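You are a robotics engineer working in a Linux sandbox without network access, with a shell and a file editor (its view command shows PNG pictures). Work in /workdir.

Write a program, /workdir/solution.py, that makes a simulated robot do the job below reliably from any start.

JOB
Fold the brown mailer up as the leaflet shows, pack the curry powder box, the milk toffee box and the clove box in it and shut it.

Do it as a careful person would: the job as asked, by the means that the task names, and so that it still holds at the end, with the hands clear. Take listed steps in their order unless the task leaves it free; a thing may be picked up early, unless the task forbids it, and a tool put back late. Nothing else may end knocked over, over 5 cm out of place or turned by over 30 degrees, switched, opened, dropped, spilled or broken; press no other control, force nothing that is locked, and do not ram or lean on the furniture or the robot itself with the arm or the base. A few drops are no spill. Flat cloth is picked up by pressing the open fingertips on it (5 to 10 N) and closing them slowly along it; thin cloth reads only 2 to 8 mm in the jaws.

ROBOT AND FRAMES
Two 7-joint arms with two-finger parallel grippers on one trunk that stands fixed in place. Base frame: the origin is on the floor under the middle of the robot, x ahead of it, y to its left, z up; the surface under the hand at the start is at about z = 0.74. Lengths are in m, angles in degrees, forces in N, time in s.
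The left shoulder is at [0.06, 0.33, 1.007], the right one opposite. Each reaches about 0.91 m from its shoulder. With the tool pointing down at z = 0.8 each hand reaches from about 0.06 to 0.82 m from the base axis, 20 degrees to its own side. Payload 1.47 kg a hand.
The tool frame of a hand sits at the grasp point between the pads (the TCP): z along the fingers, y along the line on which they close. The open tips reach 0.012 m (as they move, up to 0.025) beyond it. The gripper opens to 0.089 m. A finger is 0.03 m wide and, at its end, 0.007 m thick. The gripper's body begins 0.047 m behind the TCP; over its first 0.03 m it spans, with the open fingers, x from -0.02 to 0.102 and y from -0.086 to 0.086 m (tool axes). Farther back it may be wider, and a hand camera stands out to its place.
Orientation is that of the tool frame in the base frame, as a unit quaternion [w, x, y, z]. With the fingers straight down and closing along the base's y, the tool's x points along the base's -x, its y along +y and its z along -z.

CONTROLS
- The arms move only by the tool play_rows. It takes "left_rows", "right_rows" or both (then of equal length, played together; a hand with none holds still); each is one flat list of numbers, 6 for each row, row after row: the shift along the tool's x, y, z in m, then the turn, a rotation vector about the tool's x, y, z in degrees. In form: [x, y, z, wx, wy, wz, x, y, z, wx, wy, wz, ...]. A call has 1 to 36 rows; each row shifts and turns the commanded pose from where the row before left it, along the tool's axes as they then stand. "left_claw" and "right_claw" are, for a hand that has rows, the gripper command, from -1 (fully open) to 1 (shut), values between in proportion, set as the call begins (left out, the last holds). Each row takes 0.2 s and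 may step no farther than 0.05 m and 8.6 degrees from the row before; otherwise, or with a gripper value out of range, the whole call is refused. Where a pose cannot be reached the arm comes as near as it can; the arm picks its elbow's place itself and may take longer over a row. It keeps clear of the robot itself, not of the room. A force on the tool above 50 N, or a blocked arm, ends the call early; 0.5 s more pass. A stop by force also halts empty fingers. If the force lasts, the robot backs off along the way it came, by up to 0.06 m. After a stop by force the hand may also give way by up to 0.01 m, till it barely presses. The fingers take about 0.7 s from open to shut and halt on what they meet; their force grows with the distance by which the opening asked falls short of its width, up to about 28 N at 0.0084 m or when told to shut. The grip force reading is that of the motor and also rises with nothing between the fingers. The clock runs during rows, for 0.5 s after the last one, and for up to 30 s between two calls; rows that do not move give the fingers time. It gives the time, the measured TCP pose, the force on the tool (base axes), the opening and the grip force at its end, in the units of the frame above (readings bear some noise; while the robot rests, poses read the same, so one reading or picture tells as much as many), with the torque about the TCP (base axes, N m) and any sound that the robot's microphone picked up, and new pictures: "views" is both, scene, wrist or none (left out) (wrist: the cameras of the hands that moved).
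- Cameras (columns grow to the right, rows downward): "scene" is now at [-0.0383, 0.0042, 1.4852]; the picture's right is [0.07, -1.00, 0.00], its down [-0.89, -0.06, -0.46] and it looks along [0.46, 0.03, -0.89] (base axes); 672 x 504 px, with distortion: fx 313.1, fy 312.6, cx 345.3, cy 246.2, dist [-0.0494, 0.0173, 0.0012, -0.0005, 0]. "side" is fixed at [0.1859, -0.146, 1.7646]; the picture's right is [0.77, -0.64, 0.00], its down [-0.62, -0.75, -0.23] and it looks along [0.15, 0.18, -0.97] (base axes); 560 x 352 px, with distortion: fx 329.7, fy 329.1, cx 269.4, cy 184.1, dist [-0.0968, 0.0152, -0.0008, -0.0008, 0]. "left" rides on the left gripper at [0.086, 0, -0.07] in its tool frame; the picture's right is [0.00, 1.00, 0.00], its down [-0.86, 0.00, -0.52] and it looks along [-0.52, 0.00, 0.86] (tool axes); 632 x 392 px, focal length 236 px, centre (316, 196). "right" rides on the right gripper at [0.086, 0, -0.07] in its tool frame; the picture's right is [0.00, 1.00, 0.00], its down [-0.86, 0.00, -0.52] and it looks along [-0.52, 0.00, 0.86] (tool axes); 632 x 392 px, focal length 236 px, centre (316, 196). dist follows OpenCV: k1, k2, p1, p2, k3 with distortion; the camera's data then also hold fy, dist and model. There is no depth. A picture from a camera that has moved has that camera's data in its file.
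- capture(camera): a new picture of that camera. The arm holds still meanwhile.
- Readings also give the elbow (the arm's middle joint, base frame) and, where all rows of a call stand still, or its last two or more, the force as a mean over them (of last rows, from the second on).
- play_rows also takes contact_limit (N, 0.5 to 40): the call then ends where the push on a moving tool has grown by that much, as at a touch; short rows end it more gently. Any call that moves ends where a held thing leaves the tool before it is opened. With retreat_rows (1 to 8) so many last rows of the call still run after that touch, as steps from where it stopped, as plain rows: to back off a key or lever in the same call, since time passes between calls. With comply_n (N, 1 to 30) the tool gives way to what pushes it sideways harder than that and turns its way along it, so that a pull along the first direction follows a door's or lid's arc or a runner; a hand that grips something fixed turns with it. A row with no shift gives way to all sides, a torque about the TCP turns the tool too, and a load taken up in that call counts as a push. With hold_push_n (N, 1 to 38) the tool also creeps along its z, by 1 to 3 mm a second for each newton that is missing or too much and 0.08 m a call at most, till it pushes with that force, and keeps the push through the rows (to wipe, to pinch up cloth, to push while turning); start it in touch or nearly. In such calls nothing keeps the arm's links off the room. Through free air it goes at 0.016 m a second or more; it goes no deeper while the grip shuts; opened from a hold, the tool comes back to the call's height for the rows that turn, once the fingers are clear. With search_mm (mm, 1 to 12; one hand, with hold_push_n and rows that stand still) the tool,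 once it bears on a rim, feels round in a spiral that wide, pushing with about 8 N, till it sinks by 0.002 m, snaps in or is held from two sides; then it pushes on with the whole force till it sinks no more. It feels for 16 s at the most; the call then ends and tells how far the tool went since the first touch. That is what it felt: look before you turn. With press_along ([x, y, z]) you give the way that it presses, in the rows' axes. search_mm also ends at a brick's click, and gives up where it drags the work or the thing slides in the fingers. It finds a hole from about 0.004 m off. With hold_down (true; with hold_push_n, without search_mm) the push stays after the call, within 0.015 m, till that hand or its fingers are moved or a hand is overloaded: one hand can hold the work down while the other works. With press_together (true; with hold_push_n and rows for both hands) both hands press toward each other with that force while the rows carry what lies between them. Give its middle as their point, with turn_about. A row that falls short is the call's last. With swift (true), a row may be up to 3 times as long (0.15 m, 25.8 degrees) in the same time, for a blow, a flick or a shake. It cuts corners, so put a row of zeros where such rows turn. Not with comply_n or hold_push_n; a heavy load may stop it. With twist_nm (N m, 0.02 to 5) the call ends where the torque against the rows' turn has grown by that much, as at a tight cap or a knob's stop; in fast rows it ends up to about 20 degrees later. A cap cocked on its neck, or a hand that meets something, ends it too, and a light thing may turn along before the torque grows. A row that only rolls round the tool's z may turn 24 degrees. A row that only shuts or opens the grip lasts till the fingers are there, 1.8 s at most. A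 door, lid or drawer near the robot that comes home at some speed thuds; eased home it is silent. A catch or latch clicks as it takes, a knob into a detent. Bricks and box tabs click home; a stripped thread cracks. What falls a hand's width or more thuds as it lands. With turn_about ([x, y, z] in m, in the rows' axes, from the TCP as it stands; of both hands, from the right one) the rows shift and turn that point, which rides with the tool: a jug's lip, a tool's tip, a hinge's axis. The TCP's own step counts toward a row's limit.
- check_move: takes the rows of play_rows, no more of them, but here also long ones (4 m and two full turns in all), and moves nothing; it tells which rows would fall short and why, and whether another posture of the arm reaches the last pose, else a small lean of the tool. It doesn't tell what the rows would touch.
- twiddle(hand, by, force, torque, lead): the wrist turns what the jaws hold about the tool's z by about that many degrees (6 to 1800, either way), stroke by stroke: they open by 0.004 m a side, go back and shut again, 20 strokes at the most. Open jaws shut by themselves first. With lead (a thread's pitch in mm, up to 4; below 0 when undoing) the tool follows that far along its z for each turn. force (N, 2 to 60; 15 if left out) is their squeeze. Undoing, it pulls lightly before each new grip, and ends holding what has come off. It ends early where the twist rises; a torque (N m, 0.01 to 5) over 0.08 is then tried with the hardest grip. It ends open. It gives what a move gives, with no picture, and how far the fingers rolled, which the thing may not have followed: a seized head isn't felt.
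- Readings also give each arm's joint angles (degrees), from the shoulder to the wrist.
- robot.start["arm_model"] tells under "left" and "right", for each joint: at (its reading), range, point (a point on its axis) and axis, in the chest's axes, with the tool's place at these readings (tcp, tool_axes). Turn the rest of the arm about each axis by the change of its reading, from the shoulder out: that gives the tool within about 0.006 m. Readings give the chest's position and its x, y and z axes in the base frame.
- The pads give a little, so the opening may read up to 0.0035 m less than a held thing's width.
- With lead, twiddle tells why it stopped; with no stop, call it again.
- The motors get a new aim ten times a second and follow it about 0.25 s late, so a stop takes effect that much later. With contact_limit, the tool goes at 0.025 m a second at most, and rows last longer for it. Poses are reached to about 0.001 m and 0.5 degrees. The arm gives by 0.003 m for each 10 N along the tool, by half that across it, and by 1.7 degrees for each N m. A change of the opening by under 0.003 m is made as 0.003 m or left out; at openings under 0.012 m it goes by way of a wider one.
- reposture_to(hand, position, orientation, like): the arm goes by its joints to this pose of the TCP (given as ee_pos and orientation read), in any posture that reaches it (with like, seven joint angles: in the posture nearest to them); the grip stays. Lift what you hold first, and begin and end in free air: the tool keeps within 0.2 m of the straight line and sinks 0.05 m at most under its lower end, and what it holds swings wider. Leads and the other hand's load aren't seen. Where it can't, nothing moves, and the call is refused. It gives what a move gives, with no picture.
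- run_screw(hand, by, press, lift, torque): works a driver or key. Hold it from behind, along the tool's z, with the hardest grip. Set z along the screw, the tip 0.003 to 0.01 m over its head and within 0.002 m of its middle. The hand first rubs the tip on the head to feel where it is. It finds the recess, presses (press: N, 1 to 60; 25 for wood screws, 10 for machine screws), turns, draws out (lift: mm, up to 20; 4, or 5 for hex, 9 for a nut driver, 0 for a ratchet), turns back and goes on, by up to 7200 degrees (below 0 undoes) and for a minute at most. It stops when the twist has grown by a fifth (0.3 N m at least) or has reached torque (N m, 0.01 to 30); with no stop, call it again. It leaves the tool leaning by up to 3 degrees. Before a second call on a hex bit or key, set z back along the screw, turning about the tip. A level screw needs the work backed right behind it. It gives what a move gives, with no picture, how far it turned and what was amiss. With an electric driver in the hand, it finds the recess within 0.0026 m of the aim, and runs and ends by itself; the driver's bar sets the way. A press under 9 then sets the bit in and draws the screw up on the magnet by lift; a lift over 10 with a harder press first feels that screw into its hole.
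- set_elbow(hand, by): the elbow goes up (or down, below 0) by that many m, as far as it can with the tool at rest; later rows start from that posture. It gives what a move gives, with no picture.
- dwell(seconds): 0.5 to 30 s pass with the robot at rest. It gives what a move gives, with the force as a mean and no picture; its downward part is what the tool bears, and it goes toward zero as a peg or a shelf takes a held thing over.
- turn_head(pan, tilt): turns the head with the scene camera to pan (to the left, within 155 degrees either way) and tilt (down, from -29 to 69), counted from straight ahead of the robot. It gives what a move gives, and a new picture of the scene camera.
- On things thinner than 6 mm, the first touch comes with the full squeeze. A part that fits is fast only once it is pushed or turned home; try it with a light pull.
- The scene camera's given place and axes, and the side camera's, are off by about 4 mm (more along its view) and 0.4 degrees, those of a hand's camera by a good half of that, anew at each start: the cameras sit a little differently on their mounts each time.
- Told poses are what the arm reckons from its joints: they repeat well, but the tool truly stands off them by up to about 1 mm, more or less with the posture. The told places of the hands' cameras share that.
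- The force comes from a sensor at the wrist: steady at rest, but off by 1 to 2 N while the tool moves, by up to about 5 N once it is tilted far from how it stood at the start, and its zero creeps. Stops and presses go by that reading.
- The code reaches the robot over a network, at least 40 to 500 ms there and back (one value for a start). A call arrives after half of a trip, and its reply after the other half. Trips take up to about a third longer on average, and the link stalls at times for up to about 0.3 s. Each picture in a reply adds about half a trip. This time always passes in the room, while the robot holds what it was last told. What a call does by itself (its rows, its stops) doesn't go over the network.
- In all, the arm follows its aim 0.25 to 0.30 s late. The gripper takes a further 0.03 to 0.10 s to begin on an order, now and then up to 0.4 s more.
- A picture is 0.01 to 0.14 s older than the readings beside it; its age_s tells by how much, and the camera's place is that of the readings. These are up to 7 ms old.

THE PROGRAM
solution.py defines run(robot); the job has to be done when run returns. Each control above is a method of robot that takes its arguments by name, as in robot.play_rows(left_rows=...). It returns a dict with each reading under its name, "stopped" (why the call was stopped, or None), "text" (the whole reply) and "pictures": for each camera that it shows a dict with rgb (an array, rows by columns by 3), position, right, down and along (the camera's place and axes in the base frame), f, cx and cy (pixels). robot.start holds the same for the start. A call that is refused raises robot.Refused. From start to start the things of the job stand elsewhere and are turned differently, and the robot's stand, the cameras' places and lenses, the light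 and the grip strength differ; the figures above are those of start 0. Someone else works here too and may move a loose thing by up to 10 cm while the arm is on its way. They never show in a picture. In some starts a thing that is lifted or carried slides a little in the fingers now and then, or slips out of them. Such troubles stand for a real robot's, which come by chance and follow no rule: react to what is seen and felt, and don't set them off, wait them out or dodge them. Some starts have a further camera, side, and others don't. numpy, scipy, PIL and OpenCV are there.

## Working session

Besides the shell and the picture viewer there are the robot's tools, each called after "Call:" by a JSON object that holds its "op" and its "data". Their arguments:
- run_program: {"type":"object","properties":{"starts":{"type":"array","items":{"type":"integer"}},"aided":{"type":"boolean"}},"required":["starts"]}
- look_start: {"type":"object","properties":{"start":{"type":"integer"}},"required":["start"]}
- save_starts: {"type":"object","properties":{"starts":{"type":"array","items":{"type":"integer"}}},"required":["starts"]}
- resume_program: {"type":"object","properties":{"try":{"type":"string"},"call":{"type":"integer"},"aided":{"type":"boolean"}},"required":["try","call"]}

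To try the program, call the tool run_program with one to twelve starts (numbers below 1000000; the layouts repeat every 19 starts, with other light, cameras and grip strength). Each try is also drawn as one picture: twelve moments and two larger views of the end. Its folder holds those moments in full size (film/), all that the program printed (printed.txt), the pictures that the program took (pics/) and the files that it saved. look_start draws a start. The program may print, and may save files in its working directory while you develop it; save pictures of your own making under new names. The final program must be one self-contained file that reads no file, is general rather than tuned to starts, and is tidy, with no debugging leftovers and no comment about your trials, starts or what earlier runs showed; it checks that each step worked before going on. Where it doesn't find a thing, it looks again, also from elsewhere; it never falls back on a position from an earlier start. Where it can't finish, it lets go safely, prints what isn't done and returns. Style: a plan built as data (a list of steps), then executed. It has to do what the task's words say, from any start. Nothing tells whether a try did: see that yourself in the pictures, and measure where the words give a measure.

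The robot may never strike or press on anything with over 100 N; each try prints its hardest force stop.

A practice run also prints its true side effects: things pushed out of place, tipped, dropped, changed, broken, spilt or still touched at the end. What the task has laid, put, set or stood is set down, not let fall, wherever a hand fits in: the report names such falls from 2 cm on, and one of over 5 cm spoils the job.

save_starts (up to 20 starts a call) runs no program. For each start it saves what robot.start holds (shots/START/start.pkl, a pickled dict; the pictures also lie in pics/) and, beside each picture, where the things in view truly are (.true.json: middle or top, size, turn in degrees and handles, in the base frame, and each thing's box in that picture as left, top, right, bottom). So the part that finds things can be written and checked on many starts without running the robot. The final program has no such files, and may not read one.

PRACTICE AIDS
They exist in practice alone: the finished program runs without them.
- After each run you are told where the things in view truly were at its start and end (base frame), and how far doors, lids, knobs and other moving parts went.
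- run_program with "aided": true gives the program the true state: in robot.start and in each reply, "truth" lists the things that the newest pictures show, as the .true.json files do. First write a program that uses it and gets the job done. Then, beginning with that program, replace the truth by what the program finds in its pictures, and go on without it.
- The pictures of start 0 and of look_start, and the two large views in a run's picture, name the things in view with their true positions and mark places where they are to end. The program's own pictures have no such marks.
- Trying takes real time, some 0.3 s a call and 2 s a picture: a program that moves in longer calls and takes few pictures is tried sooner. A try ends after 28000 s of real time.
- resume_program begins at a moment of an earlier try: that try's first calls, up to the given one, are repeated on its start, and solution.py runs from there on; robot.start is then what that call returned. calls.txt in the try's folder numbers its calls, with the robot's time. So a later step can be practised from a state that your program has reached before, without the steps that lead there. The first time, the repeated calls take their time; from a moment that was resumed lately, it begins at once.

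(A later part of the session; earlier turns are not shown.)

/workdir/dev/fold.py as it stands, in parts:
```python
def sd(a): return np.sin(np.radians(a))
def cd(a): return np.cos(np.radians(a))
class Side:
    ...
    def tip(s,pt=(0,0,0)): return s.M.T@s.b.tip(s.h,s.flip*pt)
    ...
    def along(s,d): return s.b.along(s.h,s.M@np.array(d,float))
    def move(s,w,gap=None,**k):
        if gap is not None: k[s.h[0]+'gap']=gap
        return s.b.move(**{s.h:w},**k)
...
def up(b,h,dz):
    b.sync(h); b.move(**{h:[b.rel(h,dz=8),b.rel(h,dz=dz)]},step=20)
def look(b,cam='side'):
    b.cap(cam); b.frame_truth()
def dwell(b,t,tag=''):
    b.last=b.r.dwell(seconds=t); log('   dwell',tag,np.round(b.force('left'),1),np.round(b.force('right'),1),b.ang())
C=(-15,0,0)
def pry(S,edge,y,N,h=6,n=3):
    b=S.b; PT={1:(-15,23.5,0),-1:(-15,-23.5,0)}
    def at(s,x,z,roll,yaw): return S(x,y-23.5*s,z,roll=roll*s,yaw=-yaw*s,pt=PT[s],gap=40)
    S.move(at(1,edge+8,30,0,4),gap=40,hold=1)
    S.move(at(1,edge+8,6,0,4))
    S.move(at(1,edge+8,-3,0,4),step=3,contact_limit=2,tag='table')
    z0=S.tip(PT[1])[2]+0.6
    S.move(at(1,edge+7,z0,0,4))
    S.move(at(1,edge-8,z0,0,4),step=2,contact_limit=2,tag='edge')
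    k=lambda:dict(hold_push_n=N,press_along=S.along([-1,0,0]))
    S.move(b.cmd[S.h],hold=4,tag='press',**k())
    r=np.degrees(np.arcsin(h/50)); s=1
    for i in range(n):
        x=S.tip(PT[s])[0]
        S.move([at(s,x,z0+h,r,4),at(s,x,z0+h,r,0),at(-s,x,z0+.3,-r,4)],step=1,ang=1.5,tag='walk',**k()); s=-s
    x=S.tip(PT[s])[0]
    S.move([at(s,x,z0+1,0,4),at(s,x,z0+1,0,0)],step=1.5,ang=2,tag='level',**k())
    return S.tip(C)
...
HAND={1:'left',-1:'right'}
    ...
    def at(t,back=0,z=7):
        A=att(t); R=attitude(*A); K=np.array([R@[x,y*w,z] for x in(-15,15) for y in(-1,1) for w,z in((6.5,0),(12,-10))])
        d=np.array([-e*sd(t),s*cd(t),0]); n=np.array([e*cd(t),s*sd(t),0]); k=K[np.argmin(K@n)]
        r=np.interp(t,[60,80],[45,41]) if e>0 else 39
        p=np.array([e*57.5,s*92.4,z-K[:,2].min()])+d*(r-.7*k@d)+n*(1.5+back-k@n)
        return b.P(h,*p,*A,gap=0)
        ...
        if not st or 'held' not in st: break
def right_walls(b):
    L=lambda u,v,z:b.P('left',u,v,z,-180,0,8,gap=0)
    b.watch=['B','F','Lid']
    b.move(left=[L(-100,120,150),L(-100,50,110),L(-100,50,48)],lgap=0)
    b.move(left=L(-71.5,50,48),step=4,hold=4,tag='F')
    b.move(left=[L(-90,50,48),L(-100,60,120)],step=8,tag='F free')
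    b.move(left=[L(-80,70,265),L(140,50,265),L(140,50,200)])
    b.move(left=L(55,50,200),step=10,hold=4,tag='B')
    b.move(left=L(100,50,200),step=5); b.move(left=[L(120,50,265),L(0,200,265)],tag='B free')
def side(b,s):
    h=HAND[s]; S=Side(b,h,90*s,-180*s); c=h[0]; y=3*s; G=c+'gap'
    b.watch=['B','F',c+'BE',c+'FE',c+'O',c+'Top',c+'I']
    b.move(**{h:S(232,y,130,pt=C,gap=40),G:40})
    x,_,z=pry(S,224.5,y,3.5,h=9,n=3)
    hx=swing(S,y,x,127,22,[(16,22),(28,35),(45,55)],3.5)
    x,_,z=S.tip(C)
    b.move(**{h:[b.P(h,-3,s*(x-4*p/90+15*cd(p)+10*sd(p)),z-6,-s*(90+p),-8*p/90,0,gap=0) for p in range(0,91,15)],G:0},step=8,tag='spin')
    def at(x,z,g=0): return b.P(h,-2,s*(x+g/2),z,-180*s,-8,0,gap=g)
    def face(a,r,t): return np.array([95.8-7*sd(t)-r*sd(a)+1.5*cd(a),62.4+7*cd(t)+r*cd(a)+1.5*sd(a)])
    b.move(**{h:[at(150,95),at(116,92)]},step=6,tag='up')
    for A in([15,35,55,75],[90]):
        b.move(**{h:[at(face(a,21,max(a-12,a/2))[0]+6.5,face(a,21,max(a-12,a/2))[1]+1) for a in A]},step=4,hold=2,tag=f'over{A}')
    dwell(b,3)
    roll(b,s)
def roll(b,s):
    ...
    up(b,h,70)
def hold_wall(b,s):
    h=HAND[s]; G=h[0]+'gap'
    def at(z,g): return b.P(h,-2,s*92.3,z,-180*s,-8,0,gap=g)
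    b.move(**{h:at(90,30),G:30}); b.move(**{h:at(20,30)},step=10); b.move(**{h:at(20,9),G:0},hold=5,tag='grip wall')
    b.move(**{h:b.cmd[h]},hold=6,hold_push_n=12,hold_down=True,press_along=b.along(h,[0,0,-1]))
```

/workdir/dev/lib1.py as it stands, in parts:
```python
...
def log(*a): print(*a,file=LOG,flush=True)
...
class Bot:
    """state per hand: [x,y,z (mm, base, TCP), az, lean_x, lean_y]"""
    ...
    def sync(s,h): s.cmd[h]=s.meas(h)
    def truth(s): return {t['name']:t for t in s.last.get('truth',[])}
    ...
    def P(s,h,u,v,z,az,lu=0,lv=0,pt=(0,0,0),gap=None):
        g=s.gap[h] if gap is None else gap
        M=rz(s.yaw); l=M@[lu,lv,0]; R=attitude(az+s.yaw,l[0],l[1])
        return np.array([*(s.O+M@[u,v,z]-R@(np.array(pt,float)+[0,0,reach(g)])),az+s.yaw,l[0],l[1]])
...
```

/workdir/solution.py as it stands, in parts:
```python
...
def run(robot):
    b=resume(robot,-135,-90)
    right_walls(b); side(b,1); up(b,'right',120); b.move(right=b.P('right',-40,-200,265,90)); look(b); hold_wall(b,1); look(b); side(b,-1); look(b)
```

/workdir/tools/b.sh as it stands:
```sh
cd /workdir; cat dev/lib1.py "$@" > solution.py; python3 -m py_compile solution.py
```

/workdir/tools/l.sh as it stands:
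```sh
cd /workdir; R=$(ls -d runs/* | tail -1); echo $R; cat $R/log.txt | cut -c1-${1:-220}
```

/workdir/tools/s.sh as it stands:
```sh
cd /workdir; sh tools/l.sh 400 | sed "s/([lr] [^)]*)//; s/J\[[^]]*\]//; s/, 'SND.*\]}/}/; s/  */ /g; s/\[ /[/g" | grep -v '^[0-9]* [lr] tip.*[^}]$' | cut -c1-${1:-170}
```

Call:
{"op": "resume_program", "data": {"try": "023_start9", "call": 128, "aided": true}}

```text
start 9: the program ran to its end; ended at 603 s after 105 calls; force stops 0; side effects: mailer is still touched; mailer left front ear is still touched; mailer left back ear is still touched; mailer left side is still touched; picture: runs/034_start9/film.png
truly, at the start (base frame, m): brown mailer middle [0.337, 0.163, 0.741], turned -98.0 degrees; curry powder box middle [0.524, -0.062, 0.75], turned 18.0 degrees; brown mailer inside top [0.341, 0.162, 0.743], turned -98.0 degrees; milk toffee box middle [0.406, -0.136, 0.749], turned 9.0 degrees; clove box middle [0.547, -0.166, 0.749], turned -154.0 degrees; brown mailer back wall middle [0.423, 0.151, 0.741], turned to -0.0 degrees (shut 90.0, open 0.0); brown mailer left back ear middle [0.438, 0.267, 0.741], turned to 0.0 degrees (shut 90.0, open 0.0); brown mailer lid middle [0.508, 0.139, 0.741], turned to -0.0 degrees (shut 90.0, open 0.0); brown mailer left lid wing middle [0.523, 0.245, 0.741], turned to 0.0 degrees (shut 90.0, open 0.0); brown mailer left outer wall middle [0.354, 0.288, 0.741], turned to -0.0 degrees (shut 90.0, open 0.0); brown mailer right inner wall middle [0.311, -0.029, 0.741], turned to 0.0 degrees (shut 90.0, open 0.0); brown mailer right back ear middle [0.406, 0.035, 0.741], turned to 0.0 degrees (shut 90.0, open 0.0); brown mailer right lid wing middle [0.494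, 0.033, 0.741], turned to 0.0 degrees (shut 90.0, open 0.0); cup lid middle [0.485, -0.322, 0.746], turned 90.0 degrees; brown mailer right wall top middle [0.315, 0.004, 0.741], turned to 0.0 degrees (shut 90.0, open 0.0); brown mailer left wall top middle [0.358, 0.321, 0.741], turned to 0.0 degrees (shut 90.0, open 0.0)
truly, at the end (base frame, m): brown mailer middle [0.396, 0.191, 0.741], turned -92.0 degrees; curry powder box middle [0.524, -0.062, 0.75], turned 18.0 degrees; brown mailer inside top [0.4, 0.191, 0.743], turned -92.0 degrees; milk toffee box middle [0.406, -0.136, 0.749], turned 9.0 degrees; clove box middle [0.547, -0.166, 0.749], turned -154.0 degrees; brown mailer left front ear middle [0.368, 0.284, 0.77], turned to 89.9 degrees (shut 90.0, open 0.0); brown mailer left back ear middle [0.429, 0.283, 0.77], turned to 89.9 degrees (shut 90.0, open 0.0); brown mailer left outer wall middle [0.399, 0.318, 0.742], turned to 0.3 degrees (shut 90.0, open 0.0); brown mailer right lid wing middle [0.442, 0.083, 0.858], turned to -1.5 degrees (shut 90.0, open 0.0); brown mailer right front ear middle [0.362, 0.095, 0.77], turned to 79.3 degrees (shut 90.0, open 0.0); brown mailer left wall top middle [0.401, 0.351, 0.742], turned to -0.0 degrees (shut 90.0, open 0.0); brown mailer right back ear middle [0.426, 0.086, 0.77], turned to 63.0 degrees (shut 90.0, open 0.0); brown mailer right outer wall middle [0.392, 0.065, 0.742], turned to 1.1 degrees (shut 90.0, open 0.0); brown mailer left lid wing middle [0.449, 0.296, 0.858], turned to -0.6 degrees (shut 90.0, open 0.0); brown mailer left inner wall middle [0.402, 0.385, 0.742], turned to -0.0 degrees (shut 90.0, open 0.0); brown mailer front wall middle [0.34, 0.193, 0.772], turned to 92.3 degrees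 (shut 90.0, open 0.0)
truly, parts that move: brown mailer back wall turns from 90 (shut) to 0 (open) degrees: -0 at the start, -0 to 92.4 on the way, 92.4 at the end; brown mailer left back ear turns from 90 (shut) to 0 (open) degrees: 0 at the start, 0 to 90.9 on the way, 89.9 at the end; brown mailer lid turns from 90 (shut) to 0 (open) degrees: -0 at the start, -0 to 5.5 on the way, 2.5 at the end; brown mailer left lid wing turns from 90 (shut) to 0 (open) degrees: 0 at the start, -0.7 to 0 on the way, -0.6 at the end; brown mailer left outer wall turns from 90 (shut) to 0 (open) degrees: -0 at the start, -0 to 1.1 on the way, 0.3 at the end; brown mailer right inner wall turns from 90 (shut) to 0 (open) degrees: 0 at the start, -0.9 to 12.9 on the way, -0.8 at the end; brown mailer right back ear turns from 90 (shut) to 0 (open) degrees: 0 at the start, 0 to 85 on the way, 63 at the end; brown mailer right lid wing turns from 90 (shut) to 0 (open) degrees: 0 at the start, -1.5 to 0 on the way, -1.5 at the end
```

```bash
cd /workdir; sh tools/s.sh 140 | grep -v 'walk\|arc\|table\|edge\|press\|level\|hinge'
```

```text
runs/034_start9
 >> 1 side B=76 F=82 lFE=83 Lid=4 rBE=76 rFE=82 | [395 192 1] 0 0
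 frame [395.4 192. 740. ] 0.1
3 F l tip[-73.4 49.4 45.9] F[-5.4 2.3 1. ] B=76 F=85 Lid=4 | [4 0 1] -2 0
4 F free l tip[-97.8 60. 121.7] F[0.4 0.6 0.4] B=76 F=84 Lid=4 | [4 0 1] -2 0
6 B l tip[55.4 50.1 200. ] F[0.4 0.6 0.6] B=92 F=84 Lid=6 | [4 0 1] -2 0
8 B free l tip[0.3 199.5 265.2] F[0.5 0.5 0.3] B=84 F=84 Lid=5 | [4 0 1] -2 0
23 spin l tip[-2.5 170.6 81.3] F[-0.3 0.5 0. ] gap0.0 B=84 F=84 lBE=78 lFE=83 lI=0 lO=0 lTop=0 | [4 0 1] -2 0
24 up l tip[-1.9 114.8 91.8] F[0.1 0.6 0. ] B=84 F=84 lBE=78 lFE=83 lO=0 | [4 0 1] -2 0
25 over[15, 35, 55, 75] l tip[-1.5 75.2 73.2] F[-0.2 0.6 -0.1] B=84 F=84 lBE=78 lFE=83 lO=0 | [4 0 1] -2 0
26 over[90] l tip[-2.1 73.3 66.8] F[-0. 0.6 0. ] B=84 F=84 lBE=78 lFE=83 lO=0 | [4 0 1] -2 0
 dwell [-0. 0.5 0.1] [-0.8 -3.6 25.3] B=84 F=84 lBE=78 lFE=83 Lid=5 rBE=76 rFE=82 | [4 0 1] -2 0
27 out l tip[-1.6 59.4 76.3] F[-0.1 1. -0. ] B=84 F=84 lBE=78 lFE=83 lO=0 | [4 0 1] -2 0
28 open l tip[-1.9 65. 76.2] F[-0.1 0.6 -0.2] gap14.1 B=84 F=84 lBE=78 lFE=83 lO=0 | [4 0 1] -2 0
29 open l tip[-2.1 69.1 76.4] F[0. 0.2 -0.3] gap24.7 B=84 F=84 lBE=78 lFE=83 lO=0 | [4 0 1] -2 0
30 open l tip[-2.1 74.3 76.2] F[0.1 0.5 -0.2] gap36.1 B=84 F=84 lBE=78 lFE=83 lO=0 | [4 0 1] -2 0
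31 open l tip[-1.9 78.8 76.4] F[-0.4 0.2 -0.3] gap46.7 B=84 F=84 lBE=78 lFE=83 lO=0 | [4 0 1] -2 0
32 open l tip[-1.7 82.7 76.1] F[-0.2 0.4 0. ] gap55.9 B=84 F=84 lBE=78 lFE=83 lO=0 | [4 0 1] -2 0
33 100 l tip[-1.8 77.1 57.3] F[0.1 0.4 -0.1] B=84 F=84 lBE=78 lFE=83 lO=0 lTop=0 | [4 0 1] -2 0
34 down115 l tip[-2.1 73.9 46.7] F[0.1 0.6 0.1] gap50.2 B=84 F=84 lBE=78 lFE=85 lO=0 lTop=0 | [4 0 1] -2 0
35 down130 l tip[-1.9 76. 36.2] F[0.2 0.4 -0.2] gap46.0 B=84 F=84 lBE=78 lFE=85 lO=0 lTop=0 | [4 0 1] -2 0
36 down143 l tip[-1.9 78.3 25.4] F[0. 0.5 -0.4] gap40.7 B=84 F=84 lBE=78 lFE=85 lO=0 lTop=0 | [4 0 1] -2 0
37 down153 l tip[-1.9 81. 18.4] F[-0.2 0.6 -0. ] gap36.1 B=84 F=84 lBE=78 lFE=84 lO=0 lTop=0 | [4 0 1] -2 0
38 down160 l tip[-2.1 83.4 15.5] F[-0.2 0.5 0.2] gap30.0 B=84 F=84 lBE=77 lFE=85 lI=0 lO=0 lTop=0 | [4 0 1] -2 0
39 narrow23 l tip[-2.2 85.4 15.8] F[-0.2 0.4 -0. ] gap23.2 B=84 F=83 lBE=77 lFE=86 lI=0 lO=0 lTop=0 | [4 0 1] -2 0
40 narrow17 l tip[-2.5 88.8 16.3] F[-0.1 0.5 -0.2] gap17.1 B=84 F=83 lBE=77 lFE=86 lI=0 lO=0 lTop=0 | [4 1 1] -2 0
41 narrow11 l tip[-2.8 91.1 16.5] F[0. 0.5 -0.1] gap11.0 B=84 F=83 lBE=77 lFE=87 lI=0 lO=0 lTop=0 | [4 1 1] -2 0
42 narrow0 l tip[-2.6 93.4 16.9] F[-0.6 4.1 -0. ] gap3.0 B=84 F=83 lBE=77 lFE=89 lI=0 lO=0 lTop=0 | [4 1 1] -2 0
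43 drag l tip[-2.6 93.6 16.7] F[-0.9 3.3 4.9] B=84 F=83 lBE=77 lFE=89 lI=0 lO=0 lTop=0 | [5 1 1] -2 0
44 drag l tip[-2.1 93.6 16.3] F[-1.6 3.5 8. ] B=84 F=84 lBE=77 lFE=89 lI=0 lO=0 lTop=0 | [5 1 1] -2 0
45 drag l tip[-1.5 93.3 14.7] F[-9.2 7.2 24.2] B=84 F=85 lBE=77 lFE=89 lI=0 lO=0 lTop=0 | [5 0 1] -2 0
46 open l tip[-1.8 93.7 14.8] F[-0.5 0.4 0.2] ERR[0 1 4 0 0 0] gap23.9 B=84 F=84 lBE=74 lFE=83 lI=0 lO=0 lTop=0 | [5 0 1] -2 0
49 touch l tip[-1.8 91.1 60.3] F[0.2 0.3 0.1] B=84 F=84 lBE=74 lFE=83 lO=0 lTop=0 | [5 1 1] -2 0
50 seat l tip[6. 90.5 38.3] F[-0.9 0.3 16.1] B=84 F=87 lBE=74 lFE=81 lO=0 lTop=0 | [5 1 1] -2 0
 >> 54 side B=83 F=80 lBE=74 lFE=81 Lid=5 rFE=82 T=1 | [1 -2 1] -2 0
 frame [396.2 190.1 740. ] -1.9
57 grip wall l tip[-2.1 92.1 20.4] F[-0.1 0.3 0.4] gap3.0 B=83 F=79 lBE=89 lFE=89 lI=0 lO=0 lTop=0 | [1 0 2] 0 0
 >> 59 side B=84 F=82 lBE=89 lFE=89 Lid=4 rFE=81 T=1 | [2 0 1] 0 0
 frame [398.3 189.6 740. ] -2.2
74 spin r tip[-2.9 -176.8 81.5] F[-0.5 -1.2 -0.3] gap0.0 B=92 F=91 rI=-1 rTop=18 | [3 3 1] 1 0
75 up r tip[-1.3 -115.7 91.9] F[-0.4 -1.2 0.2] B=92 F=91 rBE=76 rFE=81 | [3 3 1] 1 0
76 over[15, 35, 55, 75] r tip[-1.4 -75.9 73.6] F[-0.4 -1.3 0. ] F=92 rBE=76 rFE=81 | [1 2 1] 1 0
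77 over[90] r tip[-1.4 -74.1 66.3] F[-0. -0.9 0.2] F=92 rBE=76 rFE=81 rO=1 | [1 1 2] 0 0
 dwell [-2.5 1.1 12. ] [-0.3 -1.1 0.2] F=92 lBE=90 lFE=90 Lid=3 rBE=76 rFE=81 | [0 1 1] 0 0
78 out r tip[-1.4 -60.4 76.1] F[-0.2 -0.8 0.4] F=92 rBE=76 rFE=81 | [-1 1 1] 0 0
79 open r tip[-1.3 -65.8 76.3] F[-0.1 -0.4 0.3] gap14.1 F=92 rBE=76 rFE=81 | [-1 0 2] 0 0
80 open r tip[-1. -70.3 76. ] F[-0.6 -1. -0.5] gap24.7 F=92 rBE=76 rFE=81 | [-2 0 2] 0 0
81 open r tip[-0.9 -75.3 76. ] F[-0.5 -0.7 0. ] gap36.1 F=92 rBE=76 rFE=81 | [-1 1 2] 0 0
82 open r tip[-0.9 -79.9 76.5] F[-0.3 -0.6 0.1] gap46.7 F=92 rBE=76 rFE=81 | [-1 0 2] 0 0
83 open r tip[-1.6 -83.6 76.1] F[-0.2 -1.1 0.1] gap55.9 F=92 rBE=76 rFE=81 rO=1 | [-1 1 1] 0 0
84 100 r tip[-1.2 -77.9 56.3] F[-0.3 -1.1 0.3] F=92 rBE=76 rFE=81 rO=1 | [-1 1 2] 0 0
85 down115 r tip[-2. -74.6 46.9] F[-0.2 -1.2 0.2] gap50.2 B=92 F=92 rBE=76 rFE=81 rO=0 | [-1 1 1] 0 0
86 down130 r tip[-0.3 -75.8 44.6] F[-3.3 -5.5 14.8] ERR[2 1 8 -1 0 0] gap47.9 B=92 F=92 rBE=78 rFE=85 rO=0 | [-1 2 1] 0 0
87 down143 r tip[-4. -76.8 18.8] F[-0.8 1.1 3.4] ERR[-2 2 -7 0 1 0] gap42.2 B=92 F=92 rBE=85 rFE=110 rO=3 rTop=18 | [1 -1 1] 0 0
88 down153 r tip[-1.8 -84.4 16. ] F[-0.5 0.1 0.6] gap35.7 F=92 rBE=67 rFE=86 rO=1 rTop=18 | [0 -1 2] 1 0
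89 down160 r tip[-1.6 -84.4 16.1] F[-0.2 -0.7 0.2] gap29.6 F=92 rBE=67 rFE=86 rO=1 rTop=18 | [0 0 1] 0 0
90 narrow23 r tip[-1.9 -86.4 15.7] F[-0.1 -1.1 -0. ] gap22.8 F=92 rBE=67 rFE=86 rO=1 rTop=18 | [-1 0 2] 0 0
91 narrow17 r tip[-2. -88.9 15.9] F[-0.2 -0.9 0.4] gap16.7 F=92 rBE=67 rFE=86 rO=1 rTop=18 | [-2 1 1] 0 0
92 narrow11 r tip[-2.3 -92.8 17.1] F[-0.3 -0.8 0.1] gap10.6 rBE=67 rFE=86 rI=-1 rO=1 rTop=18 | [-1 0 2] 0 0
93 narrow0 r tip[-1.6 -92.9 17.5] F[-0.3 -1.4 0.1] gap2.7 rBE=67 rFE=89 rI=-1 rO=1 rTop=18 | [-1 0 2] 0 0
94 drag r tip[-1.7 -92.6 17.1] F[-0.5 -2. 3.5] rBE=67 rFE=89 rI=-1 rO=1 rTop=18 | [-1 1 1] 0 0
95 drag r tip[-1.6 -92.2 17. ] F[-0.8 -2.6 6.1] ERR[0 1 3 0 0 0] rBE=67 rFE=89 rI=-1 rO=1 rTop=18 | [-1 1 1] 1 0
96 drag r tip[-0.9 -91.2 17.1] F[-1.2 -4.3 15.7] ERR[1 2 6 0 0 0] rBE=67 rFE=89 rI=-1 rO=1 rTop=18 | [-1 2 2] 1 0
97 open r tip[-0.7 -92.2 16.8] F[-0.5 -0.5 0. ] ERR[1 1 6 0 0 0] gap23.9 rBE=63 rFE=85 rI=-1 rO=1 rTop=18 | [0 0 1] 0 0
100 touch r tip[-2.3 -90.9 59.9] F[-0.6 -0.7 0.7] F=92 rBE=63 rFE=85 rO=1 | [-1 1 1] 0 0
101 seat r tip[-0.1 -90.1 7.3] F[1.4 -1.9 7.3] B=92 rBE=63 rFE=79 rI=-1 rO=0 rTop=18 | [-6 1 1] -2 0
 >> 103 side F=92 lBE=90 lFE=90 Lid=2 rBE=63 rFE=79 | [-2 1 1] 0 0
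 frame [396.1 191. 740. ] -1.9
```

```bash
cd /workdir; sed -n '1,200p' runs/034_start9/log.txt | grep 'walk\|arc\|table\|edge\|press\|level\|hinge' | sed 's/  */ /g; s/[lr][BF]E=[0-9]* //g' | cut -c1-150; echo; grep 'walk\|table\|edge\|press\|level' runs/033_start9/log.txt | head -7| sed 's/  */ /g; s/[lr][BF]E=[0-9]* //g' | cut -c1-150
```

```text
12 table l tip[ -1.9 249.4 -0.5] F[0.2 0.4 0.4] (r [ -1.7 -38. 4.9] F[-1. -3.8 25.2]) TOUCH B=84 F=84 lI=0 lTop=0 | [4 0 1] -2 0
14 edge l tip[ -2.7 239. -0.4] F[0.6 1.4 0.1] (r [ -1.7 -38. 4.9] F[-1.1 -4.1 25.4]) TOUCH B=84 F=84 lI=0 lO=0 lTop=0 | [4 0 1] -2 0
15 press l tip[ -2.6 238.9 -0.4] F[-0.7 3.1 -0. ] (r [ -1.6 -38. 4.9] F[-1.1 -4.1 25.6]) B=84 F=84 lI=0 lO=0 lTop=0 | [4 0 1] -2 0
16 walk l tip[ -4. 242. 5.1] F[0.7 5.4 0.2] (r [ -1.6 -38. 4.9] F[-1. -4.3 25.5]) B=84 F=84 lI=0 lO=1 lTop=0 | [4 0 1] -2 0
17 walk l tip[ -2.1 239.1 4.5] F[-0.4 0.5 0.1] (r [ -1.6 -38. 4.9] F[-1. -3.9 25.5]) B=84 F=84 lI=1 lO=0 lTop=1 | [4 0 1] -2 0
18 walk l tip[ -4.3 235.8 5.3] F[-3.2 2.9 8.6] (r [ -1.6 -38. 4.9] F[-0.6 -3.9 25.6]) B=84 F=84 lI=0 lO=0 lTop=0 | [4 0 1] -2 0
19 level l tip[ -1.9 232. 1.9] F[-1.3 1.8 9. ] (r [ -1.6 -38. 4.9] F[-0.8 -3.7 25.8]) B=84 F=84 lI=0 lO=0 lTop=0 | [4 0 1] -2 0
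hinge 93.4552884119511
20 arc(16, 22) l tip[ -4.2 225. 26.5] F[-0.2 0.6 0.1] (r [ -1.6 -37.9 4.9] F[-1. -3.9 25.5]) B=84 F=84 lI=0 lO=0 lTop=0 | [4 0 1] -2 0
21 arc(28, 35) l tip[ -3.4 210.9 54.3] F[-0.1 0.3 0.1] (r [ -1.6 -37.9 4.9] F[-0.9 -3.9 25.4]) B=84 F=84 lI=0 lO=0 lTop=0 | [4 0 1] -2 0
22 arc(45, 55) l tip[ -3.3 179.8 87.9] F[-0.1 0.5 -0.1] (r [ -1.6 -37.9 4.9] F[-1. -3.8 25.4]) B=84 F=84 lI=0 lTop=0 | [4 0 1] -2 0
hinge 93.4552884119511
63 table r tip[ -3.8 -248.8 -0.4] F[-0.9 -0.9 0.5] (l [-2.9 92.4 17.2] F[-1.9 -0.6 9.3]) TOUCH B=86 F=83 rI=0 rO=0 rTop=1 | [0 0 2] 0 0
65 edge r tip[ -4.3 -242.5 0.1] F[-0.3 -0.8 0. ] (l [-2.6 92.6 16.6] F[-3.2 0.2 12.8]) TOUCH B=86 F=84 rI=0 rO=0 rTop=1 | [0 0 2] 0 0
66 press r tip[ -4.7 -242.1 -0.3] F[-0.1 -3.4 0.4] (l [-2.5 92.7 16.6] F[-2.9 0.2 12.3]) B=86 F=84 rI=0 rO=0 rTop=0 | [0 0 2] 0 0
67 walk r tip[ -1.3 -241.3 4.1] F[ 0. -5.3 0.2] (l [-2.1 93.1 16.4] F[-1.9 0.6 11. ]) B=86 F=84 rI=1 rO=0 rTop=1 | [1 1 1] 0 0
68 walk r tip[ -4. -240.2 5.3] F[ 0.4 -3.7 -0.2] (l [-2. 93.2 16.1] F[-0.8 1.5 11.1]) B=87 F=84 rI=2 rO=4 rTop=2 | [1 1 2] 0 0
69 walk r tip[ -1. -238.3 5. ] F[ 0. -3.6 0.2] (l [-1.6 93.4 15.6] F[-0.4 1.1 11.4]) B=87 F=85 rI=3 rO=5 rTop=4 | [2 2 1] 0 0
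70 level r tip[ -2.9 -236.8 1.4] F[ 0.1 -1.4 0.3] (l [-1.6 93.3 15.1] F[-1.2 2.5 11.7]) B=88 F=85 rI=4 rO=5 rTop=4 | [1 2 1] 0 0
hinge 98.17163005588256
71 arc(16, 22) r tip[ -3.8 -230.6 28.2] F[-0.1 -2.9 0. ] (l [-1.6 93.9 14.5] F[-1.2 1.6 12. ]) B=88 F=86 rI=8 rO=11 rTop=9 | [1 2 2] 0 0
72 arc(28, 35) r tip[ -3.6 -216. 54.2] F[ 0.3 -2.7 -0.4] (l [-1.5 93.7 14.4] F[-1.1 2.5 12. ]) B=88 F=86 rI=13 rO=19 rTop=14 | [2 2 2] 0 0
73 arc(45, 55) r tip[ -2.9 -185.7 87.9] F[-0.4 -2.3 -0.5] (l [-1.7 93.8 13.9] F[-1.2 2.6 12.4]) B=89 F=86 rI=12 rTop=44 | [2 2 2] 0 1
hinge 98.17163005588256

5 table l tip[ -1.1 248.5 -0.3] F[0.6 0.3 0.4] (r [ -4. -38.1 5. ] F[-2.9 -4. 23.6]) TOUCH B=76 F=82 lI=0 lO=0 lTop=0 | [0 0 1] 0 0
7 edge l tip[ -2.7 241.4 0. ] F[0.5 1.2 0.1] (r [ -3.9 -38. 5. ] F[-2.7 -4.1 23.8]) TOUCH B=76 F=82 lI=0 lO=0 lTop=0 | [0 0 1] 0 0
8 press l tip[ -2.8 241.1 0.3] F[0.5 2.7 0.1] (r [ -3.9 -38. 5. ] F[-2.8 -4.1 23.7]) B=76 F=82 lI=0 lO=0 lTop=0 | [0 0 1] 0 0
9 walk l tip[ -3.4 240.3 4.7] F[1.7 5. 0.4] (r [ -3.9 -38. 5. ] F[-2.8 -4.3 23.7]) B=76 F=82 lI=1 lO=3 lTop=2 Lid=4 | [0 0 1] 0 0
10 walk l tip[ -2.8 239.8 4.3] F[-0.7 4.8 0.6] (r [ -3.8 -38.1 5. ] F[-3.1 -5.1 25.3]) B=76 F=82 lI=3 lO=4 lTop=4 | [1 0 1] 0 0
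11 walk l tip[ -3. 238. 5.2] F[1. 4.1 0.2] (r [ -3.7 -38.1 5. ] F[-2.8 -4.9 24.6]) B=76 F=82 lI=5 lO=6 lTop=5 Lid=4 | [1 0 1] 0 0
12 level l tip[ -4.5 236.8 1.2] F[-0.9 1.9 0.1] (r [ -3.7 -38. 5. ] F[-3.2 -4.9 25.4]) B=76 F=82 lI=5 lO=6 lTop=6 | [1 0 1] 0 0
```

```bash
cd /workdir; python3 - <<'E'
s=open('dev/fold.py').read()
s=s.replace("def pry(S,edge,y,N,h=6,n=3):","def pry(S,edge,y,N,h=6,n=3,g=40):")
s=s.replace("b=S.b; PT={1:(-15,23.5,0),-1:(-15,-23.5,0)}","b=S.b; w=g/2+3.5; PT={1:(-15,w,0),-1:(-15,-w,0)}")
s=s.replace("return S(x,y-23.5*s,z,roll=roll*s,yaw=-yaw*s,pt=PT[s],gap=40)","return S(x,y-w*s,z,roll=roll*s,yaw=-yaw*s,pt=PT[s],gap=g)")
s=s.replace("S.move(at(1,edge+8,30,0,4),gap=40,hold=1)","S.move(at(1,edge+8,30,0,4),gap=g,hold=1)")
s=s.replace("r=np.degrees(np.arcsin(h/50)); s=1","r=np.degrees(np.arcsin(h/(g+10))); s=1")
i=s.index("    b.move(**{h:S(232,y,130,pt=C,gap=40),G:40})"); j=s.index("    def at(x,z,g=0): return b.P(h,-2,s*(x+g/2)")
s=s[:i]+'''    b.move(**{h:S(232,0,130,pt=C,gap=52),G:52})
    x,_,z=pry(S,224.5,0,3.5,h=9,n=3,g=52)
    hx=x-124.5; b.sync(h); log('hinge',hx)
    def edge(t): return S(hx+126*cd(t),0,127*sd(t),lean=np.interp(t,[10,18,40,68],[0,35,35,0]),pt=(-15,0,-21))
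    for T in((12,14,16,18),(24,30),(40,50,60,68)): S.move([edge(t) for t in T],step=6,ang=5,hold=2,tag=f'arc{T}',views='wrist')
    x,_,z=S.tip(C)
    b.move(**{h:[b.P(h,-2,s*(x+15*cd(p)+(12+26*(p<1))*sd(p)),z,-s*(90+p),-8*p/90,0,gap=0) for p in range(0,91,15)],G:0},step=8,tag='spin')
'''+s[j:]
s=s.replace("[at(150,95),at(116,92)]","[at(135,95),at(116,92)]")
s=s.replace("L(-71.5,50,48)","L(-76,50,48)")
s=s.replace("side(b,1)","side(b,1)")
open('dev/fold.py','w').write(s)
E
cat > dev/e13.py <<'E'
def resume(robot,l,r):
    b=Bot(robot); b.cmd['left'][3]=l; b.cmd['right'][3]=r; b.sync('left'); b.sync('right'); look(b); return b
def run(robot):
    b=resume(robot,-135,-90)
    right_walls(b); look(b); side(b,1); up(b,'right',120); b.move(right=b.P('right',-40,-200,265,90)); look(b); hold_wall(b,1); look(b); side(b,-1); look(b)
E
sh tools/b.sh dev/fold.py dev/e13.py
```

```text
(no output)
```

Call:
{"op": "resume_program", "data": {"try": "023_start9", "call": 128, "aided": true}}

```text
start 9: the program ran to its end; ended at 582 s after 107 calls; force stops 0; side effects: mailer left inner is still touched; picture: runs/035_start9/film.png
truly, at the start (base frame, m): brown mailer middle [0.337, 0.163, 0.741], turned -98.0 degrees; curry powder box middle [0.524, -0.062, 0.75], turned 18.0 degrees; brown mailer inside top [0.341, 0.162, 0.743], turned -98.0 degrees; milk toffee box middle [0.406, -0.136, 0.749], turned 9.0 degrees; clove box middle [0.547, -0.166, 0.749], turned -154.0 degrees; brown mailer back wall middle [0.423, 0.151, 0.741], turned to -0.0 degrees (shut 90.0, open 0.0); brown mailer left back ear middle [0.438, 0.267, 0.741], turned to 0.0 degrees (shut 90.0, open 0.0); brown mailer lid middle [0.508, 0.139, 0.741], turned to -0.0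 degrees (shut 90.0, open 0.0); brown mailer left lid wing middle [0.523, 0.245, 0.741], turned to 0.0 degrees (shut 90.0, open 0.0); brown mailer left outer wall middle [0.354, 0.288, 0.741], turned to -0.0 degrees (shut 90.0, open 0.0); brown mailer right inner wall middle [0.311, -0.029, 0.741], turned to 0.0 degrees (shut 90.0, open 0.0); brown mailer right back ear middle [0.406, 0.035, 0.741], turned to 0.0 degrees (shut 90.0, open 0.0); brown mailer right lid wing middle [0.494, 0.033, 0.741], turned to 0.0 degrees (shut 90.0, open 0.0); cup lid middle [0.485, -0.322, 0.746], turned 90.0 degrees; brown mailer right wall top middle [0.315, 0.004, 0.741], turned to 0.0 degrees (shut 90.0, open 0.0); brown mailer left wall top middle [0.358, 0.321, 0.741], turned to 0.0 degrees (shut 90.0, open 0.0)
truly, at the end (base frame, m): brown mailer middle [0.396, 0.204, 0.86], turned -90.0 degrees; curry powder box middle [0.524, -0.062, 0.75], turned 18.0 degrees; brown mailer inside top [0.4, 0.206, 0.86], turned -90.0 degrees; milk toffee box middle [0.406, -0.136, 0.749], turned 9.0 degrees; clove box middle [0.547, -0.166, 0.749], turned -154.0 degrees; brown mailer left inner wall middle [0.396, 0.284, 0.771], turned to 88.8 degrees (shut 90.0, open 0.0); brown mailer left wall top middle [0.396, 0.28, 0.741], turned to 24.3 degrees (shut 90.0, open 0.0); brown mailer left outer wall middle [0.396, 0.249, 0.753], turned to 56.8 degrees (shut 90.0, open 0.0); brown mailer left front ear middle [0.356, 0.255, 0.771], turned to 81.1 degrees (shut 90.0, open 0.0); brown mailer left back ear middle [0.434, 0.254, 0.77], turned to 80.3 degrees (shut 90.0, open 0.0); brown mailer left lid wing middle [0.47, 0.336, 0.774], turned to -0.6 degrees (shut 90.0, open 0.0); brown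 mailer front wall middle [0.332, 0.233, 0.865], turned to 75.5 degrees (shut 90.0, open 0.0); brown mailer back wall middle [0.458, 0.234, 0.865], turned to 79.2 degrees (shut 90.0, open 0.0); brown mailer lid middle [0.47, 0.317, 0.879], turned to 4.1 degrees (shut 90.0, open 0.0); brown mailer tuck flap middle [0.479, 0.397, 0.894], turned to 1.0 degrees (shut 90.0, open 0.0); brown mailer right outer wall middle [0.396, 0.182, 0.984], turned to -0.4 degrees (shut 90.0, open 0.0)
truly, parts that move: brown mailer back wall turns from 90 (shut) to 0 (open) degrees: -0 at the start, -0 to 92.2 on the way, 79.2 at the end; brown mailer left back ear turns from 90 (shut) to 0 (open) degrees: 0 at the start, 0 to 96.9 on the way, 80.3 at the end; brown mailer lid turns from 90 (shut) to 0 (open) degrees: -0 at the start, -0 to 4.3 on the way, 4.1 at the end; brown mailer left lid wing turns from 90 (shut) to 0 (open) degrees: 0 at the start, -0.7 to 0 on the way, -0.6 at the end; brown mailer left outer wall turns from 90 (shut) to 0 (open) degrees: -0 at the start, -0 to 91.2 on the way, 56.8 at the end; brown mailer right inner wall turns from 90 (shut) to 0 (open) degrees: 0 at the start, 0 to 0 on the way, -0 at the end; brown mailer right back ear turns from 90 (shut) to 0 (open) degrees: 0 at the start, 0 to 75.9 on the way, 75.8 at the end; brown mailer right lid wing turns from 90 (shut) to 0 (open) degrees: 0 at the start, 0 to 0 on the way, 0 at the end
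```

```bash
cd /workdir; sh tools/s.sh 140 | sed 's/[lr][BF]E=[0-9]* //g' | grep -v 'table\|press\|hinge\| open '
```

```text
runs/035_start9
 >> 1 side B=76 F=82 Lid=4 | [395 192 1] 0 0
 frame [395.4 192. 740. ] 0.1
3 F l tip[-77.3 49.7 46.6] F[-3.7 0.6 1.6] B=76 F=85 Lid=4 | [2 0 1] 0 0
4 F free l tip[-99.2 59.4 121.3] F[0.3 0.4 0.4] B=76 F=84 Lid=4 | [2 0 1] 0 0
6 B l tip[55. 49.7 200.6] F[0.6 0.3 0.7] B=92 F=84 Lid=4 | [2 0 1] 0 0
8 B free l tip[-0.6 200. 265.4] F[0. 0.3 0.8] B=84 F=84 Lid=4 | [2 0 1] 0 0
 >> 9 side B=84 F=84 Lid=4 | [2 0 1] 0 0
 frame [396.6 192.4 740. ] -0.2
15 edge l tip[0.2 241.7 -0.3] F[0.3 0.2 0.3] TOUCH B=84 F=84 lI=0 lO=0 lTop=0 | [0 1 1] 0 0
17 walk l tip[-0.9 241. 4.2] F[0.9 3.7 0.5] B=84 F=84 lI=1 lO=0 lTop=1 | [0 1 1] 0 0
18 walk l tip[-0.2 240.7 4.4] F[-1. 4.9 0.6] B=84 F=84 lI=2 lO=2 lTop=2 | [0 1 1] 0 0
19 walk l tip[0.4 239.9 4.5] F[-0.2 5. 1.5] B=84 F=84 lI=3 lO=4 lTop=3 | [0 1 1] 0 0
20 level l tip[-1.4 237.8 0.6] F[-0.1 3.2 0.1] B=84 F=84 lI=4 lO=4 lTop=4 | [0 0 1] 0 0
21 arc(12, 14, 16, 18) l tip[0.7 217.7 13.7] F[0.8 1.1 0.8] B=84 F=84 lI=7 lO=11 lTop=7 | [0 0 1] 0 0
22 arc(24, 30) l tip[0.2 207.4 38.3] F[1.1 1.8 1. ] B=84 F=84 lI=9 lO=20 lTop=10 | [0 0 1] 0 0
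23 arc(40, 50, 60, 68) l tip[0.7 160.6 97.5] F[-0.3 1.3 0.3] B=80 F=84 lI=8 lO=60 lTop=8 | [0 0 1] 0 0
24 spin l tip[-2.2 157.9 98. ] F[0.1 1.8 0.4] gap0.0 B=79 F=83 lI=6 lO=62 lTop=6 | [0 1 1] 0 0
25 up l tip[-2.4 115.1 93.1] F[-0.3 1.2 0. ] B=78 F=82 lI=5 lO=83 lTop=6 | [0 1 1] 0 0
26 over[15, 35, 55, 75] l tip[-1.8 75. 76. ] F[-0.5 1.3 3.7] B=78 F=82 lI=13 lO=91 lTop=54 | [0 1 1] 0 0
27 over[90] l tip[-1.8 74.1 66.7] F[-2. 0.3 6.5] B=78 F=82 lI=23 lO=90 lTop=71 | [0 1 1] 0 0
 dwell [-1.3 0.6 5. ] [-1.1 -3.3 24.2] B=79 F=82 lI=20 lO=89 lTop=74 | [0 1 1] 0 0
28 out l tip[-2.4 60.4 74.7] F[-0.4 1.1 1. ] B=79 F=82 lI=15 lO=90 lTop=65 | [0 1 1] 0 0
34 100 l tip[-2.1 78.2 58. ] F[0.6 1.1 2.7] B=80 F=82 lI=29 lO=88 lTop=75 | [0 1 1] 0 0
35 down115 l tip[-2.2 74.5 47.5] F[0.3 0.5 2.4] gap50.5 B=80 F=82 lI=45 lO=89 lTop=72 | [0 1 1] 0 0
36 down130 l tip[-2.3 76.7 36.6] F[0.4 -0.2 2.1] gap44.5 B=80 F=82 lI=61 lO=89 lTop=70 | [0 1 1] 0 0
37 down143 l tip[-3.2 79.6 25.7] F[0.4 -0.4 1.8] gap41.4 B=80 F=82 lI=74 lO=88 lTop=70 | [0 1 1] 0 0
38 down153 l tip[-2.6 81.8 18.9] F[0.3 -0.9 1.2] gap35.7 B=80 F=82 lI=84 lO=88 lTop=69 | [0 1 1] 0 0
39 down160 l tip[-2.9 84.5 16.1] F[0.1 -1. 1.4] gap30.0 B=81 F=82 lI=91 lO=89 lTop=68 | [0 1 1] 0 0
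40 narrow23 l tip[-2. 86.6 16.3] F[-0.6 -1.7 -0.2] gap23.2 B=81 F=82 lI=97 lO=89 lTop=68 | [0 1 1] 0 0
41 narrow17 l tip[-2. 89.6 16.8] F[0.3 -2.1 -0.9] gap17.5 B=81 F=82 lI=104 lO=89 lTop=68 | [0 1 1] 0 0
42 narrow11 l tip[-2.5 91.4 17. ] F[1.1 -3.6 -1.6] gap11.0 HELD B=82 F=82 lI=110 lO=90 lTop=68 | [0 1 1] 0 0
43 narrow11 l tip[-2.3 92.5 16.3] F[0.2 -1.8 -0.5] gap10.6 B=82 F=82 lI=112 lO=90 lTop=67 | [0 1 1] 0 0
44 narrow0 l tip[-2.6 92.6 16.3] F[0.6 -3. 1.1] gap9.1 B=82 F=82 lI=113 lO=90 lTop=67 | [0 1 1] 0 0
45 drag l tip[-2.5 92.6 16.2] F[-3.9 -2.2 6.1] B=82 F=82 lI=113 lO=90 lTop=67 | [0 1 1] 0 0
46 drag l tip[-2.3 92.7 16.2] F[-6.9 -1.7 12.5] B=82 F=82 lI=113 lO=90 lTop=67 | [0 1 1] 0 0
47 drag l tip[-1.9 92.7 15.9] F[-14.5 -0.9 28.2] ERR[0 0 5 0 0 0] B=82 F=82 lI=112 lO=90 lTop=68 | [0 1 1] 0 0
51 touch l tip[-2.6 90.6 68.9] F[0.1 0.4 1.4] TOUCH B=82 F=82 lI=73 lO=51 lTop=44 | [0 1 1] 0 0
52 seat l tip[-1.4 89.1 66.8] F[-8.7 -0.4 22. ] B=83 F=82 lI=78 lO=53 lTop=39 | [1 1 1] 0 0
 >> 56 side B=82 F=83 lI=67 lO=50 lTop=39 Lid=4 T=1 | [-1 -1 1] 0 0
 frame [395.7 190.8 740. ] -0.2
59 grip wall l tip[-1.6 92.5 20.4] F[0.6 1.4 6.7] gap3.0 B=79 F=76 lI=78 lO=60 lTop=32 | [0 13 117] 0 81
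 >> 61 side B=79 F=76 lI=88 lO=57 lTop=25 Lid=4 T=1 | [0 14 120] 0 80
 frame [395.7 185.1 740. ] -0.1
67 edge r tip[-1.2 -233.1 0.3] F[-0.3 -0.8 0.2] B=79 F=76 | [0 20 120] 0 80
69 walk r tip[1.2 -221.3 4.5] F[-0.2 -1.6 0.4] B=79 F=76 | [0 20 120] 0 80
70 walk r tip[-0.5 -209.2 4.4] F[0.2 -0.6 0. ] B=79 F=76 | [0 20 120] 0 80
71 walk r tip[0.7 -198.2 4.5] F[0. -0.9 -0.1] B=79 F=76 | [0 20 120] 0 80
72 level r tip[0.7 -191.9 0.7] F[-0.4 -0.9 0. ] B=79 F=76 | [0 20 120] 0 80
73 arc(12, 14, 16, 18) r tip[-0.1 -171.9 13.6] F[-0.4 -0.8 0.3] B=79 F=76 | [0 20 120] 0 80
74 arc(24, 30) r tip[0.4 -161.1 38.3] F[-0.2 -1.1 0.3] B=79 F=76 | [0 20 120] 0 80
75 arc(40, 50, 60, 68) r tip[-0.1 -114.1 97.1] F[-0. -1.1 0.1] B=79 F=76 rO=-0 | [0 19 120] 0 80
76 spin r tip[-2.1 -110.6 98.6] F[-0.1 -0.9 -0.1] gap0.0 B=79 F=76 rO=-0 | [0 19 120] 0 80
77 up r tip[-2.6 -115.8 93.2] F[-0.4 -0.8 0.2] B=79 F=76 rO=-0 | [0 19 120] 0 80
78 over[15, 35, 55, 75] r tip[-2.5 -75.9 74.1] F[-0.3 -1. 0.3] B=79 F=76 rO=-0 | [0 19 120] 0 80
79 over[90] r tip[-2.4 -74.2 67.8] F[-0.1 -1.1 0.2] B=79 F=76 rO=-0 | [0 19 120] 0 80
 dwell [-0.9 0.7 11.4] [-0.2 -1.2 0.4] B=79 F=76 lI=89 lO=57 lTop=24 Lid=4 | [0 19 120] 0 80
80 out r tip[-2.6 -60. 77.2] F[0.1 -1.1 0.2] B=79 F=76 rO=-0 | [0 19 120] 0 80
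86 100 r tip[-2.3 -78.1 58. ] F[-0.2 -1.1 0.1] B=79 F=76 rO=-0 | [0 19 120] 0 80
87 down115 r tip[-2.7 -74.3 47.5] F[0.1 -1.2 -0. ] gap50.2 B=79 F=76 rO=-0 | [0 19 120] 0 80
88 down130 r tip[-3.1 -76.6 37. ] F[0. -0.9 0.2] gap46.0 B=79 F=76 | [0 19 120] 0 80
89 down143 r tip[-2.2 -78.8 26.5] F[-0.1 -0.9 0.2] gap40.7 B=79 F=76 | [0 19 120] 0 80
90 down153 r tip[-2.4 -81.8 18.6] F[0. -0.8 0. ] gap36.1 B=79 F=76 | [0 19 120] 0 80
91 down160 r tip[-2.1 -84.7 16.7] F[-0.3 -0.9 0. ] gap30.0 B=79 F=76 | [0 19 120] 0 80
92 narrow23 r tip[-2.5 -86.2 16.5] F[-0.1 -0.9 0.3] gap22.8 B=79 F=76 | [0 19 120] 0 80
93 narrow17 r tip[-2. -89.2 17.3] F[-0.2 -0.8 0.2] gap16.7 B=79 F=76 | [0 19 120] 0 80
94 narrow11 r tip[-2.4 -91.8 17.4] F[-0.2 -1.2 0.1] gap10.6 B=79 F=76 | [0 19 120] 0 80
95 narrow0 r tip[-2.7 -93. 19.1] F[-0.2 -1.1 -0.1] gap0.0 B=79 F=76 | [0 19 120] 0 80
96 drag r tip[-2.7 -92.9 17.1] F[-0.3 -0.9 0. ] B=79 F=76 | [0 19 120] 0 80
97 drag r tip[-2.7 -92.8 15.3] F[-0.1 -0.9 0.2] B=79 F=76 | [0 19 120] 0 80
98 drag r tip[-2.7 -92.9 12.9] F[-0.2 -0.7 -0.1] B=79 F=76 | [0 19 120] 0 80
102 touch r tip[-1.3 -90.4 59.8] F[-0.3 -1.3 0.6] B=79 F=76 rO=-0 | [0 19 120] 0 80
103 seat r tip[-1. -90.9 1.2] F[-1.5 -3.6 6.5] B=79 F=76 | [0 19 120] 0 80
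 >> 105 side B=79 F=76 lI=89 lO=57 lTop=24 Lid=4 | [0 19 120] 0 80
 frame [396.2 204.2 740. ] 0.0
```

```bash
cd /workdir; python3 - <<'E'
s=open('dev/fold.py').read()
i=s.index('def right_walls'); j=s.index('def side(b,s)')
s=s[:i]+'''def hold_front(b):
    R=lambda z,g,u=-56.5:b.P('right',u,-55,z,-90,0,-6,pt=(15,0,0),gap=g)
    b.move(right=R(100,34,-60),rgap=34); b.move(right=[R(40,34,-60),R(8,34)],step=12)
    b.move(right=R(6,3),rgap=0,hold=5,tag='grip F')
    b.move(right=b.cmd['right'],hold=12,hold_push_n=22,hold_down=True,press_along=b.along('right',[0,0,-1]),tag='hold F')
def right_back(b):
    R=lambda u,v,z:b.P('right',u,v,z,-90,0,-15,gap=0)
    b.move(rgap=30,hold=4); up(b,'right',100)
    b.move(right=[R(-60,-80,265),R(130,-55,265),R(130,-55,200)],rgap=0)
    b.move(right=R(47,-55,200),step=10,hold=2,tag='B')
def free_lid(b):
    R=lambda u,v,z:b.P('right',u,v,z,-90,0,-15,gap=0)
    b.move(right=[R(110,-55,200),R(110,-55,265)],step=15,tag='B free'); b.move(right=R(-40,-90,265))
'''+s[j:]
s=s.replace("    dwell(b,3)\n    roll(b,s)","    if s>0: right_back(b)\n    b.move(**{h:at(74,64)},step=2,hold=2,tag='crease'); dwell(b,3)\n    roll(b,s)\n    if s>0: free_lid(b)")
s=s.replace("hold=2,tag=f'arc{T}',views='wrist')","hold=2,tag=f'arc{T}')")
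i=s.index('def hold_wall')
s=s[:i]+'''def hold_wall(b,s):
    h=HAND[s]; G=h[0]+'gap'
    def at(z,g): return b.P(h,-2,s*92.3,z,-180*s,0,0,gap=g)
    b.move(**{h:at(90,30),G:30}); b.move(**{h:at(7,30)},step=10); b.move(**{h:at(6,9),G:0},hold=5,tag='grip wall')
    b.move(**{h:b.cmd[h]},hold=12,hold_push_n=20,hold_down=True,press_along=b.along(h,[0,0,-1]),tag='hold wall')
'''
open('dev/fold.py','w').write(s)
E
cat > dev/e13.py <<'E'
def resume(robot,l,r):
    b=Bot(robot); b.cmd['left'][3]=l; b.cmd['right'][3]=r; b.sync('left'); b.sync('right'); look(b); return b
def run(robot):
    b=resume(robot,-135,-90)
    up(b,'right',100); hold_front(b); look(b); side(b,1); b.move(right=b.P('right',-40,-200,265,90)); look(b)
    if b.truth()['brown mailer left outer wall']['now']<85: return
    hold_wall(b,1); look(b); side(b,-1); look(b)
E
sh tools/b.sh dev/fold.py dev/e13.py
```

```text
(no output)
```

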